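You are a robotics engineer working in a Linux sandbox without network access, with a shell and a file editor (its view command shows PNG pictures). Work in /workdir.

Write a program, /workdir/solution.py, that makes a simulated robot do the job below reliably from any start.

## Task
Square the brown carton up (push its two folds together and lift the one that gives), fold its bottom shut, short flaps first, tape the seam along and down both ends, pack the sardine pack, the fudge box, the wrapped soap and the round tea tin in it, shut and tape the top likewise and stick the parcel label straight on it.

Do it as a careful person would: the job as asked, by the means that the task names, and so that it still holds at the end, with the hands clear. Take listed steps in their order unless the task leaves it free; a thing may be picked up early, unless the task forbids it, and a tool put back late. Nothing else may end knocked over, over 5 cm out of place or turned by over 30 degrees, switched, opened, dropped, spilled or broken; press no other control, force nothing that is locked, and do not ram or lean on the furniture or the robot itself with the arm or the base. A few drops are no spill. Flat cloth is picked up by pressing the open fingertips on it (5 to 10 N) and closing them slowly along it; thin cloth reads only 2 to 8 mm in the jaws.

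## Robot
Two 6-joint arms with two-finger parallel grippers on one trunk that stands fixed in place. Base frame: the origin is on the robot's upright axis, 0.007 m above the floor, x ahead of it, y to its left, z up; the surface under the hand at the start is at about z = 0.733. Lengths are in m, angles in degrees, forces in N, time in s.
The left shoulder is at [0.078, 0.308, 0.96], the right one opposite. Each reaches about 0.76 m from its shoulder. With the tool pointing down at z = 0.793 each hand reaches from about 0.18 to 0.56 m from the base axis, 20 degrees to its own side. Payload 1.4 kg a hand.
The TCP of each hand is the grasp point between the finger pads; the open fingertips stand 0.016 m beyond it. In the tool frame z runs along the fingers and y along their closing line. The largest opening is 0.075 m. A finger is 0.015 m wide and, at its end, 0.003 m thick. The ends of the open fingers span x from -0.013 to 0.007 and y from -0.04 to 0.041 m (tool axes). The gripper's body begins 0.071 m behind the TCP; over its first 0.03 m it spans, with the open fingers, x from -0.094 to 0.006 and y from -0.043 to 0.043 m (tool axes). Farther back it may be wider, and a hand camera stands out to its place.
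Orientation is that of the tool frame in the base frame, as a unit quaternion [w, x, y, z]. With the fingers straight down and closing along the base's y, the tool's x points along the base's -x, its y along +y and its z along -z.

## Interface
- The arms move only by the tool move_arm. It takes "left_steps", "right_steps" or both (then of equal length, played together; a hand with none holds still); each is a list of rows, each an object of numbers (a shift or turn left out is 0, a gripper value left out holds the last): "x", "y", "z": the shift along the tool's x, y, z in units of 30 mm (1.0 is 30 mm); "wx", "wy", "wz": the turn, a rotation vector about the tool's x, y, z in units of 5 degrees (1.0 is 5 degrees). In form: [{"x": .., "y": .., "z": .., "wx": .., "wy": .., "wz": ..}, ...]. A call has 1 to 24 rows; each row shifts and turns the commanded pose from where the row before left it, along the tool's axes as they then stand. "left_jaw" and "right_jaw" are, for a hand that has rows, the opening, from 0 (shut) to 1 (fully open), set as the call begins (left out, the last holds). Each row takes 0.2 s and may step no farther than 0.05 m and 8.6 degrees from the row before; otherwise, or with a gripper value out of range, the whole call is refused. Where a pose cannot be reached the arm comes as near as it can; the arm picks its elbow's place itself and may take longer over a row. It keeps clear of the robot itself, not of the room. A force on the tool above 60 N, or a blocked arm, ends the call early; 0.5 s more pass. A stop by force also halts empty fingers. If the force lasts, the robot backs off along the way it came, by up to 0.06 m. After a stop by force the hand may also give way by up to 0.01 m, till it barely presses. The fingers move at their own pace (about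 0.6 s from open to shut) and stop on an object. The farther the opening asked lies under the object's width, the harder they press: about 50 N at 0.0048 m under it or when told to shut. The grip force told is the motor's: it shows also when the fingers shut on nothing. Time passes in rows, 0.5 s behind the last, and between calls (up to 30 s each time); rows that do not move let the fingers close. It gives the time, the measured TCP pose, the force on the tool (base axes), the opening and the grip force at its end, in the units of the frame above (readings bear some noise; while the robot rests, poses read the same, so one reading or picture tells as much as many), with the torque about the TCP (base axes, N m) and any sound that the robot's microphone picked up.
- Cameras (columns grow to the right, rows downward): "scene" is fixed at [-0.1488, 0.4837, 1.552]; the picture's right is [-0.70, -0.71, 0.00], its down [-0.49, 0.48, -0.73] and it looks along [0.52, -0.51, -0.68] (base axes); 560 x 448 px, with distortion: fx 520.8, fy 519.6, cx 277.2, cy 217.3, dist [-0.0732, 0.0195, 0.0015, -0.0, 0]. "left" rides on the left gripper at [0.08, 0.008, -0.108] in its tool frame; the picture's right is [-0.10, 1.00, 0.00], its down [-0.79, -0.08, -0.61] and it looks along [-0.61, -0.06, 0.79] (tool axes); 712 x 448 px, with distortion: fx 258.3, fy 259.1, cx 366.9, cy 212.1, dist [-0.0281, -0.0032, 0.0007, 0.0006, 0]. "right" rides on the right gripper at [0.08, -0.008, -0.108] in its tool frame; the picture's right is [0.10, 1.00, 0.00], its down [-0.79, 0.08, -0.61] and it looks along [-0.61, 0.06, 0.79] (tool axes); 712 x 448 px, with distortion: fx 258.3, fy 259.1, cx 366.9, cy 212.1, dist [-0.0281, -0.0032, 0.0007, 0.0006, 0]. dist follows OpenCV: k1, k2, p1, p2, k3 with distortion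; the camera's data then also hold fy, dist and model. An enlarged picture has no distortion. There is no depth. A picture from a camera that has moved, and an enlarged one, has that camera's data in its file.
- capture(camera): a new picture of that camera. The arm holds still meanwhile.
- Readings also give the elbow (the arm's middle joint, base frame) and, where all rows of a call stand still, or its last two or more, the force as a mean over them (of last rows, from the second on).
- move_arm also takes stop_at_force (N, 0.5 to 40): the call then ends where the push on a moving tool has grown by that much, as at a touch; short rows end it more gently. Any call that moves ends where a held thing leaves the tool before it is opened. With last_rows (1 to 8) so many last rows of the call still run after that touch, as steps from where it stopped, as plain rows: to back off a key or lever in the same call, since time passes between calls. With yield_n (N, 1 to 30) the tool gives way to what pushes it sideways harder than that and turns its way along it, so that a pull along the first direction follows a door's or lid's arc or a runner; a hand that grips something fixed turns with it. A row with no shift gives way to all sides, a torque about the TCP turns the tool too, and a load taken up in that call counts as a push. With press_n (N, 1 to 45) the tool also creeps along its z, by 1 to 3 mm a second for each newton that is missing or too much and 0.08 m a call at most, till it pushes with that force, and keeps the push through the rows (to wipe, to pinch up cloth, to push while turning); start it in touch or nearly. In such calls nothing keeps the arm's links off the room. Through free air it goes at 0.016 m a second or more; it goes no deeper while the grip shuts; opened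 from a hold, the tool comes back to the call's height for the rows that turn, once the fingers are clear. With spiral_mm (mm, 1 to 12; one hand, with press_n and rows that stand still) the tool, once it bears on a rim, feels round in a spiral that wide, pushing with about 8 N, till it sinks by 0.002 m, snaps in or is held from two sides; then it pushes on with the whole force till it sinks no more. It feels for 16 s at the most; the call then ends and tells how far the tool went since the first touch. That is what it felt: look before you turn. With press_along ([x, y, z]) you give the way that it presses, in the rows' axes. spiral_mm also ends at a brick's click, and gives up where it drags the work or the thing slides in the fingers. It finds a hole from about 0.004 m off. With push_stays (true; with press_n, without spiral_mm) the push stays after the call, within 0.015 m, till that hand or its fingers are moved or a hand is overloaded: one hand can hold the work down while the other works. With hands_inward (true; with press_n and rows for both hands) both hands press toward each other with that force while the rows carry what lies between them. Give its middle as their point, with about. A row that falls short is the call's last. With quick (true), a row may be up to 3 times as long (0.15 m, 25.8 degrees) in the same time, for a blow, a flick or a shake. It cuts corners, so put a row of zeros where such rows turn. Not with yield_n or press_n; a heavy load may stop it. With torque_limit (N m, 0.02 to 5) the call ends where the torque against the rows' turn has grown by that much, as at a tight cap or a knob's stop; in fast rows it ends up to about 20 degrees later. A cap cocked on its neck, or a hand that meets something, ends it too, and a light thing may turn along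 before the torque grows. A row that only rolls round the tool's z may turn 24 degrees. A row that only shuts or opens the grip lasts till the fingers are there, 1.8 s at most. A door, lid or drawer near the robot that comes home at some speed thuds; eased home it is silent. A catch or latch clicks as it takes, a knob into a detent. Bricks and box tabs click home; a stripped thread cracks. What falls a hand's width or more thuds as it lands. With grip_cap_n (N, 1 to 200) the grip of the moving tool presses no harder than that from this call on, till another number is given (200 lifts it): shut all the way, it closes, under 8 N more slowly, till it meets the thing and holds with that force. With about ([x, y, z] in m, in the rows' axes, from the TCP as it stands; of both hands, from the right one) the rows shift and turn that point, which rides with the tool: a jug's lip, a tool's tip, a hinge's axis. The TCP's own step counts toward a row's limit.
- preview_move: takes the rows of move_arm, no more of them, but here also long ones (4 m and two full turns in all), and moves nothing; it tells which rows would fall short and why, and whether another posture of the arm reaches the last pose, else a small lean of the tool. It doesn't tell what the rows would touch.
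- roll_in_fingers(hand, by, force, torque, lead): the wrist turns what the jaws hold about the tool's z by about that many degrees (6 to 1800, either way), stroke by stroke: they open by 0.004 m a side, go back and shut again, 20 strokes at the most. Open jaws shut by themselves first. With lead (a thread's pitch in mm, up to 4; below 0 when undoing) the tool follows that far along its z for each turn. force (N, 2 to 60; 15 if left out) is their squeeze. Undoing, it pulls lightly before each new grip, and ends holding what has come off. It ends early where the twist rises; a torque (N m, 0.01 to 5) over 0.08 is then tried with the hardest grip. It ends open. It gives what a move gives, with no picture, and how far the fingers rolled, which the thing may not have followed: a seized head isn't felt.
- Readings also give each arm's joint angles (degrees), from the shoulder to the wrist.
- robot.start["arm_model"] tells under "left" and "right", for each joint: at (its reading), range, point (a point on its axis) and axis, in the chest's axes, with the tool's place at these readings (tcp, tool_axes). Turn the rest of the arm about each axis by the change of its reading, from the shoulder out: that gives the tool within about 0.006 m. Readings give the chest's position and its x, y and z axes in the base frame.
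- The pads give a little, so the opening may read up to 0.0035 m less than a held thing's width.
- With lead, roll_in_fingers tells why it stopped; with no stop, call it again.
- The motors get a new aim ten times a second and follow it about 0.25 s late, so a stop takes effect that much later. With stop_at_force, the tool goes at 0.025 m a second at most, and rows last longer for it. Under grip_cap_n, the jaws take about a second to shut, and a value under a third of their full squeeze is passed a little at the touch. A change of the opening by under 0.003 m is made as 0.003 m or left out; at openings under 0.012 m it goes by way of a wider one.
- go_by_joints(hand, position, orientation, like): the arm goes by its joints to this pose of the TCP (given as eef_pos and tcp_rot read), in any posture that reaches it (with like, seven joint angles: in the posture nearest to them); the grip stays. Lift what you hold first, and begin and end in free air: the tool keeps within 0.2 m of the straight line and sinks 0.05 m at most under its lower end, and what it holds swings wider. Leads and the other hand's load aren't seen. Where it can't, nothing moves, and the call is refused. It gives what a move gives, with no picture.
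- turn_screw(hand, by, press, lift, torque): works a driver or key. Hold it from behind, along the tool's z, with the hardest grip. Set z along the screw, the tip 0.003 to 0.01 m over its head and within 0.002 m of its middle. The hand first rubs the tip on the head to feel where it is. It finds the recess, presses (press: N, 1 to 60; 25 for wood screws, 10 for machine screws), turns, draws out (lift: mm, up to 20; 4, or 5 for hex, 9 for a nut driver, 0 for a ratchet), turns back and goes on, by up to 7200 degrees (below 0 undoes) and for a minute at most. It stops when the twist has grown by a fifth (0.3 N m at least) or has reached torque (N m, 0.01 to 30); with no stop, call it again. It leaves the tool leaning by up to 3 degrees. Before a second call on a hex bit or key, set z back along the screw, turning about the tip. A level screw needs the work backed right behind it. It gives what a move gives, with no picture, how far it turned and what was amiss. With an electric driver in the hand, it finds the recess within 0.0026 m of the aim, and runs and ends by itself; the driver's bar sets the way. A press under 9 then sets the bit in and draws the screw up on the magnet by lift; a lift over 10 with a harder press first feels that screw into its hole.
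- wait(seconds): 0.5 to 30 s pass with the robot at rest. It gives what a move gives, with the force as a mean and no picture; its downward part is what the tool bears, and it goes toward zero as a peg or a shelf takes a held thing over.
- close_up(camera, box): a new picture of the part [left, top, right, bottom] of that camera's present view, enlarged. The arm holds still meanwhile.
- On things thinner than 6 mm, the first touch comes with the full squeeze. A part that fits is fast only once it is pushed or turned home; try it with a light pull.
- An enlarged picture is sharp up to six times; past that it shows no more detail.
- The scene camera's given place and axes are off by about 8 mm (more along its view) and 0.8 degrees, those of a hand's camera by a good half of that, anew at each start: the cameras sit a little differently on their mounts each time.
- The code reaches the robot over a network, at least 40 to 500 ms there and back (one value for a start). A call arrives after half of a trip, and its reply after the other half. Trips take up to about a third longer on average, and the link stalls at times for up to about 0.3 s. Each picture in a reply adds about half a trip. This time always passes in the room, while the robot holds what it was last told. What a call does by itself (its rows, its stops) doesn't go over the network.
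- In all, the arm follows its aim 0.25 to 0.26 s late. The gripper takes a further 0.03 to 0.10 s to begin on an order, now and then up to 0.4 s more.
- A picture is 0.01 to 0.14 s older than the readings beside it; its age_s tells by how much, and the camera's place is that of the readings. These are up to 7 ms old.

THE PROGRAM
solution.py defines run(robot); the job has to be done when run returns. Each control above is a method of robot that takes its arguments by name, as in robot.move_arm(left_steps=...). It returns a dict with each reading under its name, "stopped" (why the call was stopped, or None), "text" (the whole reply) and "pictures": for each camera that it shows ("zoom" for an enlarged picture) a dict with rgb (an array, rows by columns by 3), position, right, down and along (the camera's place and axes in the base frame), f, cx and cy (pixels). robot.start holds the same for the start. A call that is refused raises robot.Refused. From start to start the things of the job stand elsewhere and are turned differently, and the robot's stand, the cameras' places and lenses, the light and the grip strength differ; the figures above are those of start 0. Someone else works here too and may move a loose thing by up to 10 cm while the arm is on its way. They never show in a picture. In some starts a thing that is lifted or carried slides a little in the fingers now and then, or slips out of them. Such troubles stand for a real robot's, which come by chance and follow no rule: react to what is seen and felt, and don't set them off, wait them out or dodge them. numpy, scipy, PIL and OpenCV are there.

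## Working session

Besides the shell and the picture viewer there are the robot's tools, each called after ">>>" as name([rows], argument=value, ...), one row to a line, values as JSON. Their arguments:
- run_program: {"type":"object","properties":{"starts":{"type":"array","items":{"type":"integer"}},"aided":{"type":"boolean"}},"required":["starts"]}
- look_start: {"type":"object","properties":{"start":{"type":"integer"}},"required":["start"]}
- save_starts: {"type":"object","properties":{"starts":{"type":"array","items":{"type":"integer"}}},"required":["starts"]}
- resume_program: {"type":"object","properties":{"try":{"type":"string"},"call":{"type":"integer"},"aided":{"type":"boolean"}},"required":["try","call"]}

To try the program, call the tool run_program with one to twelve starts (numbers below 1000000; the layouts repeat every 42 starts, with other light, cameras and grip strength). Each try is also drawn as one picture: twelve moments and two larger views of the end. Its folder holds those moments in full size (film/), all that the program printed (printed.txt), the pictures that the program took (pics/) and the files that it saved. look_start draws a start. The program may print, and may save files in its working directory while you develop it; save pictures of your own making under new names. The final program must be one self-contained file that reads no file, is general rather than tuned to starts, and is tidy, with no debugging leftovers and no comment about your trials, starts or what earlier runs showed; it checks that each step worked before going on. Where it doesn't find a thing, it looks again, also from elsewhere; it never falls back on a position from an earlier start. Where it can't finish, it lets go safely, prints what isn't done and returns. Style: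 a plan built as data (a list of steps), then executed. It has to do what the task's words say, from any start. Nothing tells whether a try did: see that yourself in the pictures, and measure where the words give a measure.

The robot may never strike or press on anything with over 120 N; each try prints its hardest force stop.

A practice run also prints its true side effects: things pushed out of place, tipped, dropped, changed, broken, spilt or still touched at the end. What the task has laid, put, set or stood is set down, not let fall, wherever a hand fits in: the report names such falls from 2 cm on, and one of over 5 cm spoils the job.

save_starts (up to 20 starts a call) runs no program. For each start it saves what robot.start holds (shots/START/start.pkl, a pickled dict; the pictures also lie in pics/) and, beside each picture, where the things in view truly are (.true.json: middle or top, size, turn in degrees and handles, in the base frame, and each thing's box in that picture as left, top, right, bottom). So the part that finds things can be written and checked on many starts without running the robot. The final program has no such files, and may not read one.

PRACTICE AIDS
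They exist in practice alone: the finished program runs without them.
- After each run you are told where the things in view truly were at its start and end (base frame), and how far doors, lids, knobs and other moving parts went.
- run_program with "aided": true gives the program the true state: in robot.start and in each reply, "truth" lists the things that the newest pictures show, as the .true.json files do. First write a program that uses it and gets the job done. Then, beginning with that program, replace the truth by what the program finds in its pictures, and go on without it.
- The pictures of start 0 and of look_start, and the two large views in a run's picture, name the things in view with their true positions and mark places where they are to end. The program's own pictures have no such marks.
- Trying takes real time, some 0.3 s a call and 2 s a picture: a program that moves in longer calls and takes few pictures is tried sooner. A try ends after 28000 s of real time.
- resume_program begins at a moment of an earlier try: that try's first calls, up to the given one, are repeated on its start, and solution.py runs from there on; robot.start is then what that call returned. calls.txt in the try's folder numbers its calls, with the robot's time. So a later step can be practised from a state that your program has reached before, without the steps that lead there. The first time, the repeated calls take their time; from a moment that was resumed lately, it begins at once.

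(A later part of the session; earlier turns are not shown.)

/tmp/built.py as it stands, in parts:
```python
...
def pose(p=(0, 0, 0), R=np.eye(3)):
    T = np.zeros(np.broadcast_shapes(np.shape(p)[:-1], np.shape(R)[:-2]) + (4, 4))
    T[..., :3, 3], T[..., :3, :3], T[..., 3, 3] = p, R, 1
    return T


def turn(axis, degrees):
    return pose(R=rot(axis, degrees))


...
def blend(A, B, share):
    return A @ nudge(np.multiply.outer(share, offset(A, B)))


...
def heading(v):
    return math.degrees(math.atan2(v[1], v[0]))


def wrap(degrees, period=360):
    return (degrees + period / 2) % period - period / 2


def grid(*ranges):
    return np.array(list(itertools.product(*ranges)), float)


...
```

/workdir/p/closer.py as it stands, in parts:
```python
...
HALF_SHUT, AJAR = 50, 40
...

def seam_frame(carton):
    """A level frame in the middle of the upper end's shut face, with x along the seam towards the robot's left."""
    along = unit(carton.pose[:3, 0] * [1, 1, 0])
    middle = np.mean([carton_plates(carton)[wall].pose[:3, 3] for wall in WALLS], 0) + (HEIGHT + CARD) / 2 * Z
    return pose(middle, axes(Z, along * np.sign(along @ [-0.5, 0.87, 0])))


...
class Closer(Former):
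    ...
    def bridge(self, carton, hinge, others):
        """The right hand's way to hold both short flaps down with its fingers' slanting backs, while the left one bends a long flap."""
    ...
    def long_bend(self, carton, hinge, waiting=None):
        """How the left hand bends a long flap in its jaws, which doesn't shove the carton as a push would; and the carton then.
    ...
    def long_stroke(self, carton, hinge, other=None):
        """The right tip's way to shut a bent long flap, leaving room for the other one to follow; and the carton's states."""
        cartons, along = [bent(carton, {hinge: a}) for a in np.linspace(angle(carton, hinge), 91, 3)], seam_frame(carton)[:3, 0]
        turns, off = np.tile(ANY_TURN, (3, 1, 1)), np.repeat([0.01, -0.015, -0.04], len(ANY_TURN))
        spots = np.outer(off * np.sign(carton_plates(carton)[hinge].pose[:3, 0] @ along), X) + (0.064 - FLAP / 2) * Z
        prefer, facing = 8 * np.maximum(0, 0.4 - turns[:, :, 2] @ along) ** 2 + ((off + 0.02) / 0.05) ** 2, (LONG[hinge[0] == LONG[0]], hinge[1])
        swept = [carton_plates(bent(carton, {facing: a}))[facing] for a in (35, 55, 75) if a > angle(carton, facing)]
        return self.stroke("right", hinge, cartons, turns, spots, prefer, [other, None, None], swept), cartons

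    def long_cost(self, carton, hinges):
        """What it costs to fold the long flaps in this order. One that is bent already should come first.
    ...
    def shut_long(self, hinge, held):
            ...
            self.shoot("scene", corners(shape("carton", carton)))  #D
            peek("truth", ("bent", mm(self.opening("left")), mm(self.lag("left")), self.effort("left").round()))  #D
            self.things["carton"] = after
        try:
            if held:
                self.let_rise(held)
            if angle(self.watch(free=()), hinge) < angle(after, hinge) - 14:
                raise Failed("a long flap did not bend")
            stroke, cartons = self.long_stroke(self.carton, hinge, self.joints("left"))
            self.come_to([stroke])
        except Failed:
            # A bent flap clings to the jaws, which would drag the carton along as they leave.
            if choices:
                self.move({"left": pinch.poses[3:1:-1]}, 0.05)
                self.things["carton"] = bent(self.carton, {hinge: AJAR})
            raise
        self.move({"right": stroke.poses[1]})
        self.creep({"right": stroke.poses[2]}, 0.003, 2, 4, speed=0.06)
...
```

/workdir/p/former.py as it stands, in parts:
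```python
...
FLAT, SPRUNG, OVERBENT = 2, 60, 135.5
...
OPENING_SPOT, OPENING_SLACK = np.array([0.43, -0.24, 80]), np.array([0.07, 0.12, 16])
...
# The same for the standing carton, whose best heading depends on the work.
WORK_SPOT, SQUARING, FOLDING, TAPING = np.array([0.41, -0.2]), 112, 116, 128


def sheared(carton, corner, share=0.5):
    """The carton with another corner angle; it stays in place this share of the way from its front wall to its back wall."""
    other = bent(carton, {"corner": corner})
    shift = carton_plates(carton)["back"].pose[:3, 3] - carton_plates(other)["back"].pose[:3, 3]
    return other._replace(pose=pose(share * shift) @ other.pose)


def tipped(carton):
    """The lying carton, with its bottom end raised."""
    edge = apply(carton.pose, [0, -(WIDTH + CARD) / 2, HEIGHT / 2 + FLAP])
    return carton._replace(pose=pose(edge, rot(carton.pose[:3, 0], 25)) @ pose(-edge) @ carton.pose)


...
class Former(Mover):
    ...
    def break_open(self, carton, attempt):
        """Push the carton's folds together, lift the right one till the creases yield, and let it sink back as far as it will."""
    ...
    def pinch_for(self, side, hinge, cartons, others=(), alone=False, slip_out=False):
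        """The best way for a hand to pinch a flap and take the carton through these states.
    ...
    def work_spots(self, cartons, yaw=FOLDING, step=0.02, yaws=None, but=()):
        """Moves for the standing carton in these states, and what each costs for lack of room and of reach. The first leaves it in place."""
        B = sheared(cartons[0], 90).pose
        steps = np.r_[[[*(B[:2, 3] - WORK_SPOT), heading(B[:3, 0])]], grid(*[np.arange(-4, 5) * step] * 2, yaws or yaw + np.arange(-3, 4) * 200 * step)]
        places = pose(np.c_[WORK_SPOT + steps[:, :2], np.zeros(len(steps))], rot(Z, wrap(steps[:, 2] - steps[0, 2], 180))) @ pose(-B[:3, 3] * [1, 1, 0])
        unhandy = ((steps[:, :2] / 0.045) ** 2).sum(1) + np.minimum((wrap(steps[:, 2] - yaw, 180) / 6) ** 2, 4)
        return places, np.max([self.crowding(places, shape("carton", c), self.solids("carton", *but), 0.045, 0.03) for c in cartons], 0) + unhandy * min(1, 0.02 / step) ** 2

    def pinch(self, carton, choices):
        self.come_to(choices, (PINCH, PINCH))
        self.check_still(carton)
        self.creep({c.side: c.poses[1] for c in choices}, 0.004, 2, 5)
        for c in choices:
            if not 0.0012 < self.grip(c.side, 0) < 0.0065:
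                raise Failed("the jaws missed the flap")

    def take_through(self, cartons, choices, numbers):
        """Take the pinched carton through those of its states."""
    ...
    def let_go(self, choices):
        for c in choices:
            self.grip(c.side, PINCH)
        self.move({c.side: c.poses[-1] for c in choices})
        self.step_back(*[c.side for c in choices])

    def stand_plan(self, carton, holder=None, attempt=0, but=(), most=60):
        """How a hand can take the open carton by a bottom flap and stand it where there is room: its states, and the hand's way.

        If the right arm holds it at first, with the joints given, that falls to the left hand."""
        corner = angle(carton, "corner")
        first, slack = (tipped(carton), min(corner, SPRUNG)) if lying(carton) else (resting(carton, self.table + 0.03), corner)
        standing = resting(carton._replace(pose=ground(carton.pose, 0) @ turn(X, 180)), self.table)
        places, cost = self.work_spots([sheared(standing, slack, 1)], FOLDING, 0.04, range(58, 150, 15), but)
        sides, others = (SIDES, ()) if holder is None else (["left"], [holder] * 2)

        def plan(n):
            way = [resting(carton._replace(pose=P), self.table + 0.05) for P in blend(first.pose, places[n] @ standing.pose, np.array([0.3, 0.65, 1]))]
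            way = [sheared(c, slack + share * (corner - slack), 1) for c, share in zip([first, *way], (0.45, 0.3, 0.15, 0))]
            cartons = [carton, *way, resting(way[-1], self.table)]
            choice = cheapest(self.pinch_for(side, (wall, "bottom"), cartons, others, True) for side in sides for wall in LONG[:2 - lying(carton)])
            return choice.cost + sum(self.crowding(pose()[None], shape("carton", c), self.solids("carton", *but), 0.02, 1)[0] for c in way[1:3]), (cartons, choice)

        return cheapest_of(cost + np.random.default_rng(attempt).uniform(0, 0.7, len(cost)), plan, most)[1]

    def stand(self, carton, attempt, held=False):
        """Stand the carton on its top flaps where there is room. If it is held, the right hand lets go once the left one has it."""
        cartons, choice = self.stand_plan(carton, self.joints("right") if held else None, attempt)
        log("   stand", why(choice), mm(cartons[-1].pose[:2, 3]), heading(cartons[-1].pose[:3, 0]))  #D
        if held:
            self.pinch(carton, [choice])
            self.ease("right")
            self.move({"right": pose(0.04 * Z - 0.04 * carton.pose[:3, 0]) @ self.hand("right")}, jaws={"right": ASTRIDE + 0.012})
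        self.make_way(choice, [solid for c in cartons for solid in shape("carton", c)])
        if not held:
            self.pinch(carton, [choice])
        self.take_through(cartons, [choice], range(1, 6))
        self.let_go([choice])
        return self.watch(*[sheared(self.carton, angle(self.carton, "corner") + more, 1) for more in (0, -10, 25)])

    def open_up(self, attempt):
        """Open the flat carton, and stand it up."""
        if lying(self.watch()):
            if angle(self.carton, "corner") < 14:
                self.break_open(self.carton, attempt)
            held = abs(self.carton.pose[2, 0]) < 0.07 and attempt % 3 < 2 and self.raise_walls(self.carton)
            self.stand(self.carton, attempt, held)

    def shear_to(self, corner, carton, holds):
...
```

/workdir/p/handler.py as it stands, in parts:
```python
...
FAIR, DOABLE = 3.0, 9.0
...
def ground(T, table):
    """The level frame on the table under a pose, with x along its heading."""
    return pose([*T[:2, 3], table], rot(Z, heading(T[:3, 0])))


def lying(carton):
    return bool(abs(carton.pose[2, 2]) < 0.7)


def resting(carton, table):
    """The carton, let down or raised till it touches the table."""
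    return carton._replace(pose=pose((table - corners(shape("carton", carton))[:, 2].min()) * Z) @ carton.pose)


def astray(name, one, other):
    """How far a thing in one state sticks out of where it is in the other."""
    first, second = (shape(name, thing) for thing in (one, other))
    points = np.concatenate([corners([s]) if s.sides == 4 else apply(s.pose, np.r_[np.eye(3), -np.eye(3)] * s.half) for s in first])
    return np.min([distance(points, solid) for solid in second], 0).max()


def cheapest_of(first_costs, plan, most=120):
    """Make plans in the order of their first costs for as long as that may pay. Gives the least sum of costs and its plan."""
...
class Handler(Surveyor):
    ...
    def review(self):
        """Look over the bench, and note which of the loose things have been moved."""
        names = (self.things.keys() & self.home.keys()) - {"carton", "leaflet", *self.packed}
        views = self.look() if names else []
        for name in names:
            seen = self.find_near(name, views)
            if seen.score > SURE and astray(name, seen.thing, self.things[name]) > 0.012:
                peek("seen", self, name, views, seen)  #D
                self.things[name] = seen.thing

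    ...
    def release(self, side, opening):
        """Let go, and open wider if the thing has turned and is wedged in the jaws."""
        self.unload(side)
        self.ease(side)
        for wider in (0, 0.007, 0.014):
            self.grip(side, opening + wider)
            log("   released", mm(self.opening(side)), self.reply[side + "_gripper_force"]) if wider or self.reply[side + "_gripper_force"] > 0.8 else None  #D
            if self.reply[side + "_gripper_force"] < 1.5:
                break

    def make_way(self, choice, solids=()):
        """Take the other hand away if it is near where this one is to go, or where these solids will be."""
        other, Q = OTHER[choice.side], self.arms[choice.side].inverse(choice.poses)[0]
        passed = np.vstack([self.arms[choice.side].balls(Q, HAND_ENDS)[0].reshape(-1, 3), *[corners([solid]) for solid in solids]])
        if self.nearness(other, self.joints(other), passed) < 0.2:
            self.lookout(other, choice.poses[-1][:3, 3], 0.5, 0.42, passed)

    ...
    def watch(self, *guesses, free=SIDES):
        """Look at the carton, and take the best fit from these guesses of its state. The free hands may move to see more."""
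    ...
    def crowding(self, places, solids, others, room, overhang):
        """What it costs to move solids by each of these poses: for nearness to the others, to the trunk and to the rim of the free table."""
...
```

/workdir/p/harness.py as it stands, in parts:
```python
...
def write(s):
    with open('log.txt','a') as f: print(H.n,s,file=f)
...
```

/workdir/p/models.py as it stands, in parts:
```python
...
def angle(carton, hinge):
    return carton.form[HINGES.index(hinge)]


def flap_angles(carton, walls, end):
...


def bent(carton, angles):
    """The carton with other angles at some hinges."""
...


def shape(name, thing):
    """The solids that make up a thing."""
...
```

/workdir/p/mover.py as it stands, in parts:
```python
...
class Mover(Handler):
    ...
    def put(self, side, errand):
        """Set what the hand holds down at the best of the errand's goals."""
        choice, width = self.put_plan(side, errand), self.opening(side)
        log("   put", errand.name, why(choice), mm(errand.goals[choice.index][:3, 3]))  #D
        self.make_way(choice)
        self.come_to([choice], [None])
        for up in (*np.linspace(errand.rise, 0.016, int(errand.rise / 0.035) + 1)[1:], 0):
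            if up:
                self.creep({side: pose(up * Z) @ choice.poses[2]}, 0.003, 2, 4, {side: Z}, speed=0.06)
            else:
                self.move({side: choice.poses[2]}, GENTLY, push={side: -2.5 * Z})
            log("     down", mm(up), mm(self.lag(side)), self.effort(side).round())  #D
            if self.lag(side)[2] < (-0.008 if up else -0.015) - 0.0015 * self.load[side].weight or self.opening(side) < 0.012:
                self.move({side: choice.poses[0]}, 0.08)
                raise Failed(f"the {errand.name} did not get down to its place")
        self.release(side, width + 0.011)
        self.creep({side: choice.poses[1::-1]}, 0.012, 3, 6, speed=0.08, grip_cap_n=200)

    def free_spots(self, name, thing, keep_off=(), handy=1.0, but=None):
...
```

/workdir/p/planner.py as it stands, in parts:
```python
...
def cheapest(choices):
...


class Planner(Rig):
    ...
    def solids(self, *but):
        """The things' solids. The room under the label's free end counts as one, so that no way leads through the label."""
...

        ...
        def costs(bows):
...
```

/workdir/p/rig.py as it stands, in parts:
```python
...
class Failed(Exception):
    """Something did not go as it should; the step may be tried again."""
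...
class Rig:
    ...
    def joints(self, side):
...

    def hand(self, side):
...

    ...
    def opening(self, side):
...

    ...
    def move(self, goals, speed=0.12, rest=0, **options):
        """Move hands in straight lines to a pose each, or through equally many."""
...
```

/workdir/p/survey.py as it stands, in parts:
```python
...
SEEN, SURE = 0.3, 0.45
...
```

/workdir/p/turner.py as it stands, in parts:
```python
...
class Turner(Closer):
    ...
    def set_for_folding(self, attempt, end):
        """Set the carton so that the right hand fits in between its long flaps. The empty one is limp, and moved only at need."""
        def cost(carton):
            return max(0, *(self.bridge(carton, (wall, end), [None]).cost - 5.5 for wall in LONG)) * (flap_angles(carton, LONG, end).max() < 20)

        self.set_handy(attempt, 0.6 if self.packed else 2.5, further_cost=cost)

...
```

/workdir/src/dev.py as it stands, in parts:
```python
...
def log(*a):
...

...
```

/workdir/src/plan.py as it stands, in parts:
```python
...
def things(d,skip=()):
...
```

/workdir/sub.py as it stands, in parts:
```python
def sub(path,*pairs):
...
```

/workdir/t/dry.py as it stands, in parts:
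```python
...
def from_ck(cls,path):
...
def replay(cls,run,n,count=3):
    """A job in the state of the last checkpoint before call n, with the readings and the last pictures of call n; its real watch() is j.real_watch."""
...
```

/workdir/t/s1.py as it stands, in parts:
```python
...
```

View /workdir/v/a.png

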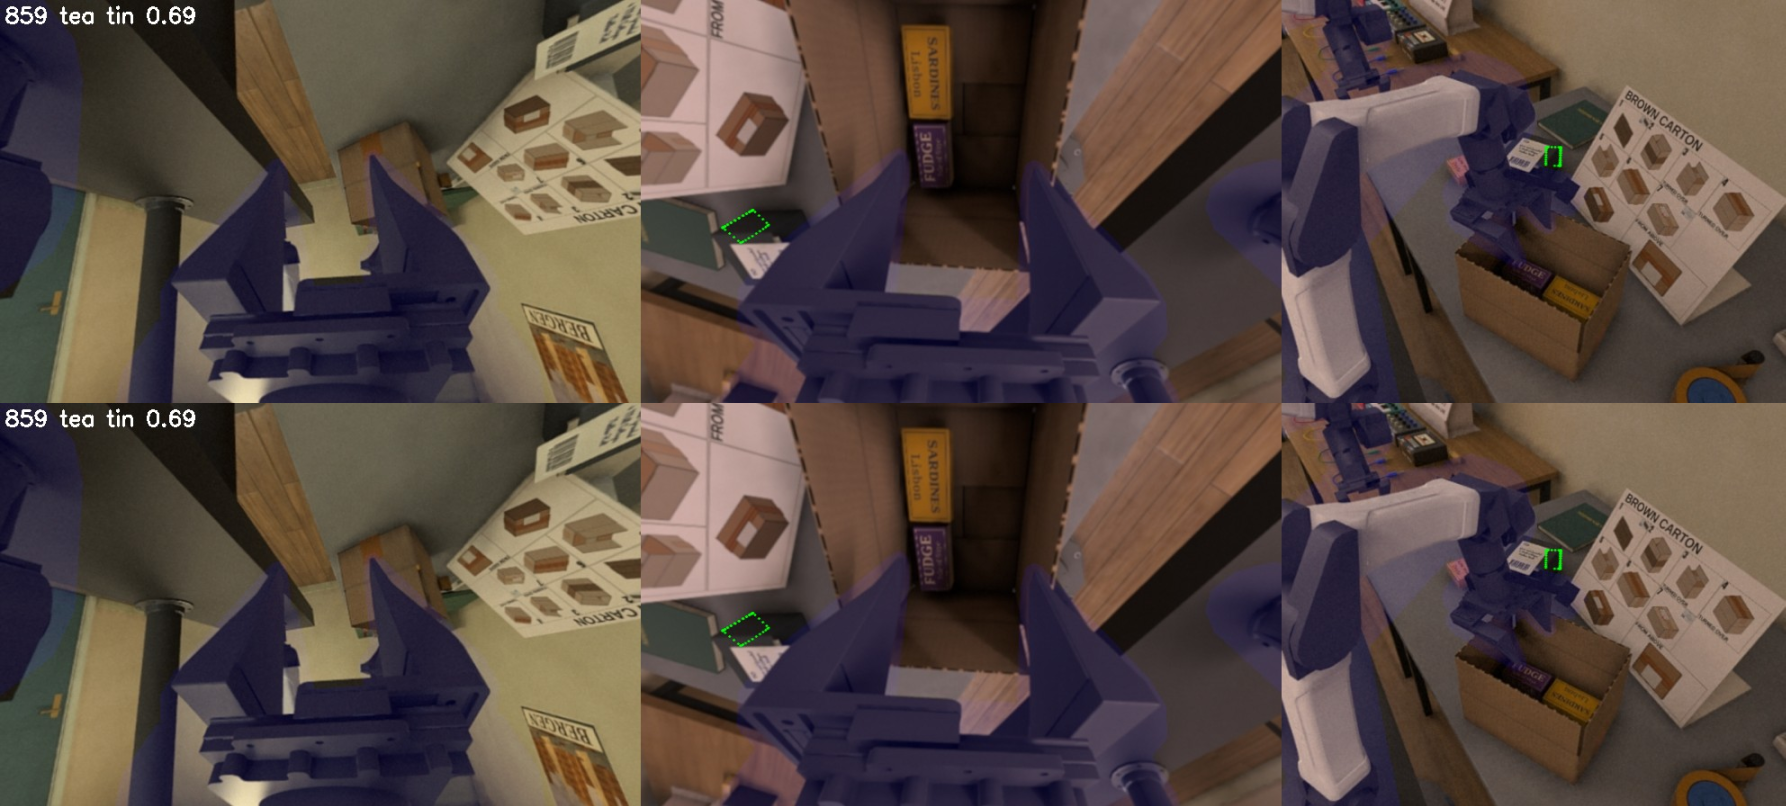

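```bash
cd /workdir; cat > e1.py <<'E'
from sub import *
import re
s=open('p/former.py').read()
a=s.index("    def stand_plan("); b=s.index("    def stand(self")
s=s[:a]+'''    def stand_plan(self, carton, holder=None, attempt=0, but=(), most=90):
        """How a hand can take the open carton by a bottom flap and stand it where there is room: its states, and the hand's way.

        If the right arm holds it at first, with the joints given, that falls to the left hand."""
        corner = angle(carton, "corner")
        first, slack = (tipped(carton), min(corner, SPRUNG)) if lying(carton) else (resting(carton, self.table + 0.03), corner)
        standing = resting(carton._replace(pose=ground(carton.pose, 0) @ turn(X, 180)), self.table)
        places, cost = self.work_spots([sheared(standing, slack, 1)], FOLDING, 0.04, range(58, 150, 15), but)
        sides, others = (SIDES, ()) if holder is None else (["left"], [holder] * 2)

        def plan(n):
            place, (back, high, _) = places[n // len(DETOURS)], DETOURS[n % len(DETOURS)]
            start = first._replace(pose=pose(-back * carton.pose[:3, 2] * [1, 1, 0]) @ first.pose)
            way = [resting(carton._replace(pose=P), self.table + high) for P in blend(start.pose, place @ standing.pose, np.array([0.3, 0.65, 1]))]
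            way = [sheared(c, slack + share * (corner - slack), 1) for c, share in zip([start, *way], (0.45, 0.3, 0.15, 0))]
            cartons = [carton, *way, resting(way[-1], self.table)]
            choice = cheapest(self.pinch_for(side, (wall, "bottom"), cartons, others, True) for side in sides for wall in LONG[:2 - lying(carton)])
            sagging = pose(-0.015 * Z) @ np.concatenate([blend(a.pose, b.pose, np.array([0, 0.5])) for a, b in zip(way, way[1:])])
            room = self.crowding(sagging @ inv(way[1].pose), shape("carton", way[1]), self.solids("carton", *but), 0.035, 1)
            return choice.cost + room @ [0.05, 0.1, 0.3, 0.5, 0.5, 0.5], (cartons, choice)

        return cheapest_of(np.add.outer(cost + np.random.default_rng(attempt).uniform(0, 0.7, len(cost)), DETOURS[:, 2]).ravel(), plan, most)[1]

    def tow(self, carton):
        """Drag the lying carton by any flap to where the left hand can stand it up, if it cannot do so here."""
        def hardship(there):
            return self.stand_plan(bent(there, {"corner": 94}), self.joints("right"), most=6)[1].cost

        def plan(n):
            cartons = [carton._replace(pose=P) for P in blend(carton.pose, places[n] @ carton.pose, np.array([0, 0.5, 1]))]
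            choice = cheapest(self.pinch_for(side, hinge, cartons) for side in SIDES for hinge in HINGES[1:])
            return choice.cost + (hardship(cartons[-1]) if choice.cost < 2 * FAIR else np.inf), (cartons, choice)

        if hardship(carton) < 1.5 * FAIR:
            return
        steps, middle = grid(*[np.arange(-4, 5) * 0.03] * 2, range(-45, 46, 15)), carton.pose[:3, 3]
        places = pose(middle + steps * [1, 1, 0], rot(Z, steps[:, 2])) @ pose(-middle)
        off = (steps + [*middle[:2], wrap(heading(carton.pose[:3, 0]) - 90, 360) + 90] - OPENING_SPOT - 0.085 * Y) / OPENING_SLACK
        cost = np.linalg.norm(off, axis=1) + np.linalg.norm(steps / [0.15, 0.15, 45], axis=1)
        made = cheapest_of(cost + self.crowding(places, shape("carton", carton), self.solids("carton"), 0.02, 0.06), plan, 40)[1]
        if not made:
            raise Failed("the carton lies out of reach")
        cartons, choice = made
        log("   tow", why(choice), mm(cartons[-1].pose[:2, 3]), heading(cartons[-1].pose[:3, 0]))  #D
        self.make_way(choice, shape("carton", cartons[-1]))
        self.pinch(carton, [choice])
        self.take_through(cartons, [choice], (1, 2))
        self.let_go([choice])
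        self.watch()

'''+s[b:]
open('p/former.py','w').write(s)
sub('p/former.py',
('''                self.break_open(self.carton, attempt)
''','''                self.break_open(self.carton, attempt)
            else:
                self.tow(self.carton)
'''),
('''WORK_SPOT, SQUARING, FOLDING, TAPING = np.array([0.41, -0.2]), 112, 116, 128
''','''WORK_SPOT, SQUARING, FOLDING, TAPING = np.array([0.41, -0.2]), 112, 116, 128

# Ways to swing it upright past other things: how far it is drawn back as it tips, how high it is lifted, and what that costs.
DETOURS = np.array([(0, 0.05, 0), (0.04, 0.05, 0.4), (0, 0.1, 0.4), (0.04, 0.1, 0.8)])
'''))
sub('p/handler.py',
("if seen.score > SURE and astray(name, seen.thing, self.things[name]) > 0.012:","if seen.score > SURE and 0.012 < astray(name, seen.thing, self.things[name]) < 0.13:"),
('''Let go, and open wider if the thing has turned and is wedged in the jaws.''','''Let go, and open wider if the jaws stick, or the thing has turned and is wedged in them.'''),
('''            if self.reply[side + "_gripper_force"] < 1.5:''','''            if self.reply[side + "_gripper_force"] < 1.5 and self.opening(side) > min(opening, OPEN) - 0.0025:'''))
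sub('p/mover.py',
('''        self.release(side, width + 0.011)
''','''        self.release(side, width + 0.011)
        self.move({side: pose(0.004 * Z) @ self.hand(side) @ pose(-0.024 * Z)}, 0.04, rest=2)
'''))
sub('p/closer.py',
('''def seam_frame(carton):''','''def opposite(hinge):
    """The long flap across the seam from this one."""
    return LONG[hinge[0] == LONG[0]], hinge[1]


def seam_frame(carton):'''),
('''((off + 0.02) / 0.05) ** 2, (LONG[hinge[0] == LONG[0]], hinge[1])''','''((off + 0.02) / 0.05) ** 2, opposite(hinge)'''),
('''            stroke, cartons = self.long_stroke(self.carton, hinge, self.joints("left"))
''','''            self.things["carton"] = bent(self.carton, {opposite(hinge): min(angle(c, opposite(hinge)) for c in (carton, self.carton))})
            stroke, cartons = self.long_stroke(self.carton, hinge, self.joints("left"))
'''))
sub('p/turner.py',
('''        """Set the carton so that the right hand fits in between its long flaps. The empty one is limp, and moved only at need."""
        def cost(carton):
            return max(0, *(self.bridge(carton, (wall, end), [None]).cost - 5.5 for wall in LONG)) * (flap_angles(carton, LONG, end).max() < 20)
''','''        """Set the carton so that the right hand fits in between its long flaps, and the left one can bend them. The empty one is limp, and moved only at need."""
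        def cost(carton):
            if flap_angles(carton, LONG, end).min() > AJAR:
                return 0
            carton, hinges = bent(carton, {(wall, end): 90 * (wall in SHORT) for wall in WALLS}), [(wall, end) for wall in LONG]
            choices = [self.pinch_for("left", h, [carton, bent(carton, {h: HALF_SHUT + 21, opposite(h): 90})], slip_out=True) for h in hinges]
            choices += [self.bridge(carton, hinge, [None]) for hinge in hinges if flap_angles(self.carton, LONG, end).max() < 20]
            return max(0, *(choice.cost - (5.5 if choice.side == "right" else FAIR) for choice in choices))
'''))
E
PYTHONPATH=. python3 e1.py; grep -n "self.release(\|self.put(" p/*.py | cut -c1-140; cd t; OPENBLAS_NUM_THREADS=1 python3 s1.py 133_start212 133_start213 133_start217 133_start234 133_start230 133_start223 131_start150 2>&1 | sed 's/np.float64//g; s/array//g' | cut -c1-260
cat > s5.py <<'E'
from dry import *
from job import *
import time,trace_dev
trace_dev.hooks['log']=lambda s:print(s[:200])
j=replay(Job,'133_start212',328); j.things['carton']=j.true; t=time.time(); j.tow(j.true); print('tow',time.time()-t)
j.fake_width=.003
c,ch=j.stand_plan(bent(j.carton,{'corner':94}),j.joints('right')); print(why(ch))
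j=replay(Job,'133_start212',520); j.things['carton']=j.true; t=time.time(); j.tow(j.true); print('tow',time.time()-t)
c,ch=j.stand_plan(bent(j.carton,{'corner':94}),j.joints('right')); print(why(ch))
j=from_ck(Job,'133_start234/ck1103.pkl'); t=time.time(); j.set_for_folding(0,'top'); print('set',time.time()-t,mm(j.carton.pose[:2,3]),heading(j.carton.pose[:3,0]))
c=bent(j.carton,{(w,'top'):67 for w in SHORT})
for walls in (LONG,LONG[::-1]): print(walls,j.long_cost(c,[(w,'top') for w in walls]),why(*j.long_bend(c,(walls[0],'top'))[0]))
E
OPENBLAS_NUM_THREADS=1 python3 s5.py 2>&1 | sed 's/np.float64//g; s/array//g' | cut -c1-260
```

```text
p/closer.py:261:            self.release("left", LOOSE)
p/gunner.py:92:            self.release("right", opening)
p/gunner.py:110:        self.put(self.take(errand, ["right"]), errand)
p/gunner.py:149:            self.put("right", near)
p/job.py:67:            self.put(side, self.setting_down(load.name, good))
p/labeller.py:104:        self.release("left", 0.012)
p/mover.py:150:        self.release(side, width + 0.011)
p/mover.py:180:        self.put(side, errand)
p/packer.py:94:        self.put("right", self.packing(name, half))
133_start212 [('l', (2.3))] [ 360. -157.] 118 z [(102.0), (100.0), (100.0)] [-7, -5, -6, -4, 12, 31, 64, 84, 95, 90, 71, 57, 63, 55, 55] 3.8
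133_start213 [('l', (2.0))] [ 360. -157.] 118 z [(100.0), (97.0), (100.0)] [15, 4, -11, -27, -11, 1, 35, 58, 71, 80, 70, 57, 64, 56, 56] 3.7
133_start217 [('l', (1.8))] [ 400. -197.] 118 z [(49.0), (48.0), (50.0)] [34, 21, 10, -7, -1, 11, 32, 44, 50, 51, 51, 65, 89, 89, 89] 3.6
133_start234 [('l', (2.2))] [ 332. -156.] 103 z [(94.0), (94.0), (100.0)] [0, -9, -24, -34, -39, -16, 19, 38, 68, 81, 66, 50, 43, 30, 30] 3.5
133_start230 [('left', (2.69), 'margin', 4, 'lack', ([0.1, 0. , 0. , 0. , 0. , 0.1, 0.1, 0. ]), 'q', ([-84.,   3.,  81., -72.,  13.,  66.]))] [ 360. -157.] 118 z [(51.0), (48.0), (50.0)] [18, 5, 12, 41, 59, 75, 86, 77, 70, 74, 92, 115, 139, 137, 133] 3.6
133_start223 [('l', (1.5))] [ 400. -117.] 118 z [(49.0), (47.0), (50.0)] [51, 39, 27, 18, 25, 36, 55, 57, 61, 52, 44, 54, 64, 59, 58] 3.5
131_start150 [('left', (6.13), 'margin', 14, 'lack', ([1.1, 1. , 0.9, 0.8, 0.8, 0.8, 0.8, 0. ]), 'q', ([-85.,  52.,  20., -72.,  12.,  90.]))] [ 320. -197.] 118 z [(104.0), (100.0), (100.0)] [-3, -10, -15, -20, -4, 12, 53, 76, 87, 93, 72, 55, 40, 25, 25] 3.4
   tow ((r 1.8)) [428 -376] 86.8
tow 20.007607460021973
[('l', (2.4))]
Traceback (most recent call last):
  File "/workdir/t/s5.py", line 8, in <module>
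    j=replay(Job,'133_start212',520); j.things['carton']=j.true; t=time.time(); j.tow(j.true); print('tow',time.time()-t)
                                                                                ~~~~~^^^^^^^^
  File "/workdir/p/former.py", line 391, in tow
    raise Failed("the carton lies out of reach")
rig.Failed: the carton lies out of reach
```

```bash
cd /workdir; wc -l p/*.py; cat t/s5.py; grep -n "def " p/former.py
```

```text
   142 p/arms.py
   277 p/closer.py
   472 p/former.py
   119 p/geometry.py
   158 p/gunner.py
   185 p/handler.py
    86 p/harness.py
   131 p/job.py
   128 p/labeller.py
   131 p/models.py
   189 p/mover.py
   100 p/packer.py
   216 p/planner.py
   242 p/rig.py
   251 p/sight.py
   143 p/survey.py
   149 p/taper.py
    19 p/trace_dev.py
   126 p/turner.py
  3264 total
from dry import *
from job import *
import time,trace_dev
trace_dev.hooks['log']=lambda s:print(s[:200])
j=replay(Job,'133_start212',328); j.things['carton']=j.true; t=time.time(); j.tow(j.true); print('tow',time.time()-t)
j.fake_width=.003
c,ch=j.stand_plan(bent(j.carton,{'corner':94}),j.joints('right')); print(why(ch))
j=replay(Job,'133_start212',520); j.things['carton']=j.true; t=time.time(); j.tow(j.true); print('tow',time.time()-t)
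c,ch=j.stand_plan(bent(j.carton,{'corner':94}),j.joints('right')); print(why(ch))
j=from_ck(Job,'133_start234/ck1103.pkl'); t=time.time(); j.set_for_folding(0,'top'); print('set',time.time()-t,mm(j.carton.pose[:2,3]),heading(j.carton.pose[:3,0]))
c=bent(j.carton,{(w,'top'):67 for w in SHORT})
for walls in (LONG,LONG[::-1]): print(walls,j.long_cost(c,[(w,'top') for w in walls]),why(*j.long_bend(c,(walls[0],'top'))[0]))
28:def sheared(carton, corner, share=0.5):
35:def tipped(carton):
41:def astride(corner):
46:def overhung(slabs):
53:def slant(turns, outward):
59:def tip_on(point, turns, *normals):
67:    def fold_push(self, side, carton, angles, other=None, but=()):
90:    def fold_pushes(self, carton, angles, but=()):
94:    def straddle(self, carton, angles, other=None, but=()):
108:    def feel_table(self, choices):
118:    def opening_cost(self, carton):
125:    def opening_spot(self, carton):
135:    def nudge_plan(self, carton, spot, trouble, blocked):
146:        def badness(P):
150:        def squeeze(P):
156:        def plan(n):
173:    def lay_handy(self, attempt):
213:    def push_folds(self, goals, span, force, corner, speed=0.07, rest=0, **options):
219:    def leave_fold(self, span):
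223:    def seat_tips(self, choices):
237:    def break_open(self, carton, attempt):
246:        def goals(n):
269:    def raise_walls(self, carton):
296:    def pinch_for(self, side, hinge, cartons, others=(), alone=False, slip_out=False):
315:    def work_spots(self, cartons, yaw=FOLDING, step=0.02, yaws=None, but=()):
323:    def pinch(self, carton, choices):
331:    def take_through(self, cartons, choices, numbers):
344:    def let_go(self, choices):
350:    def stand_plan(self, carton, holder=None, attempt=0, but=(), most=90):
360:        def plan(n):
373:    def tow(self, carton):
375:        def hardship(there):
378:        def plan(n):
400:    def stand(self, carton, attempt, held=False):
415:    def open_up(self, attempt):
425:    def shear_to(self, corner, carton, holds):
436:    def square_plan(self, carton, attempt):
441:        def plan(n):
453:    def square(self, attempt):
```

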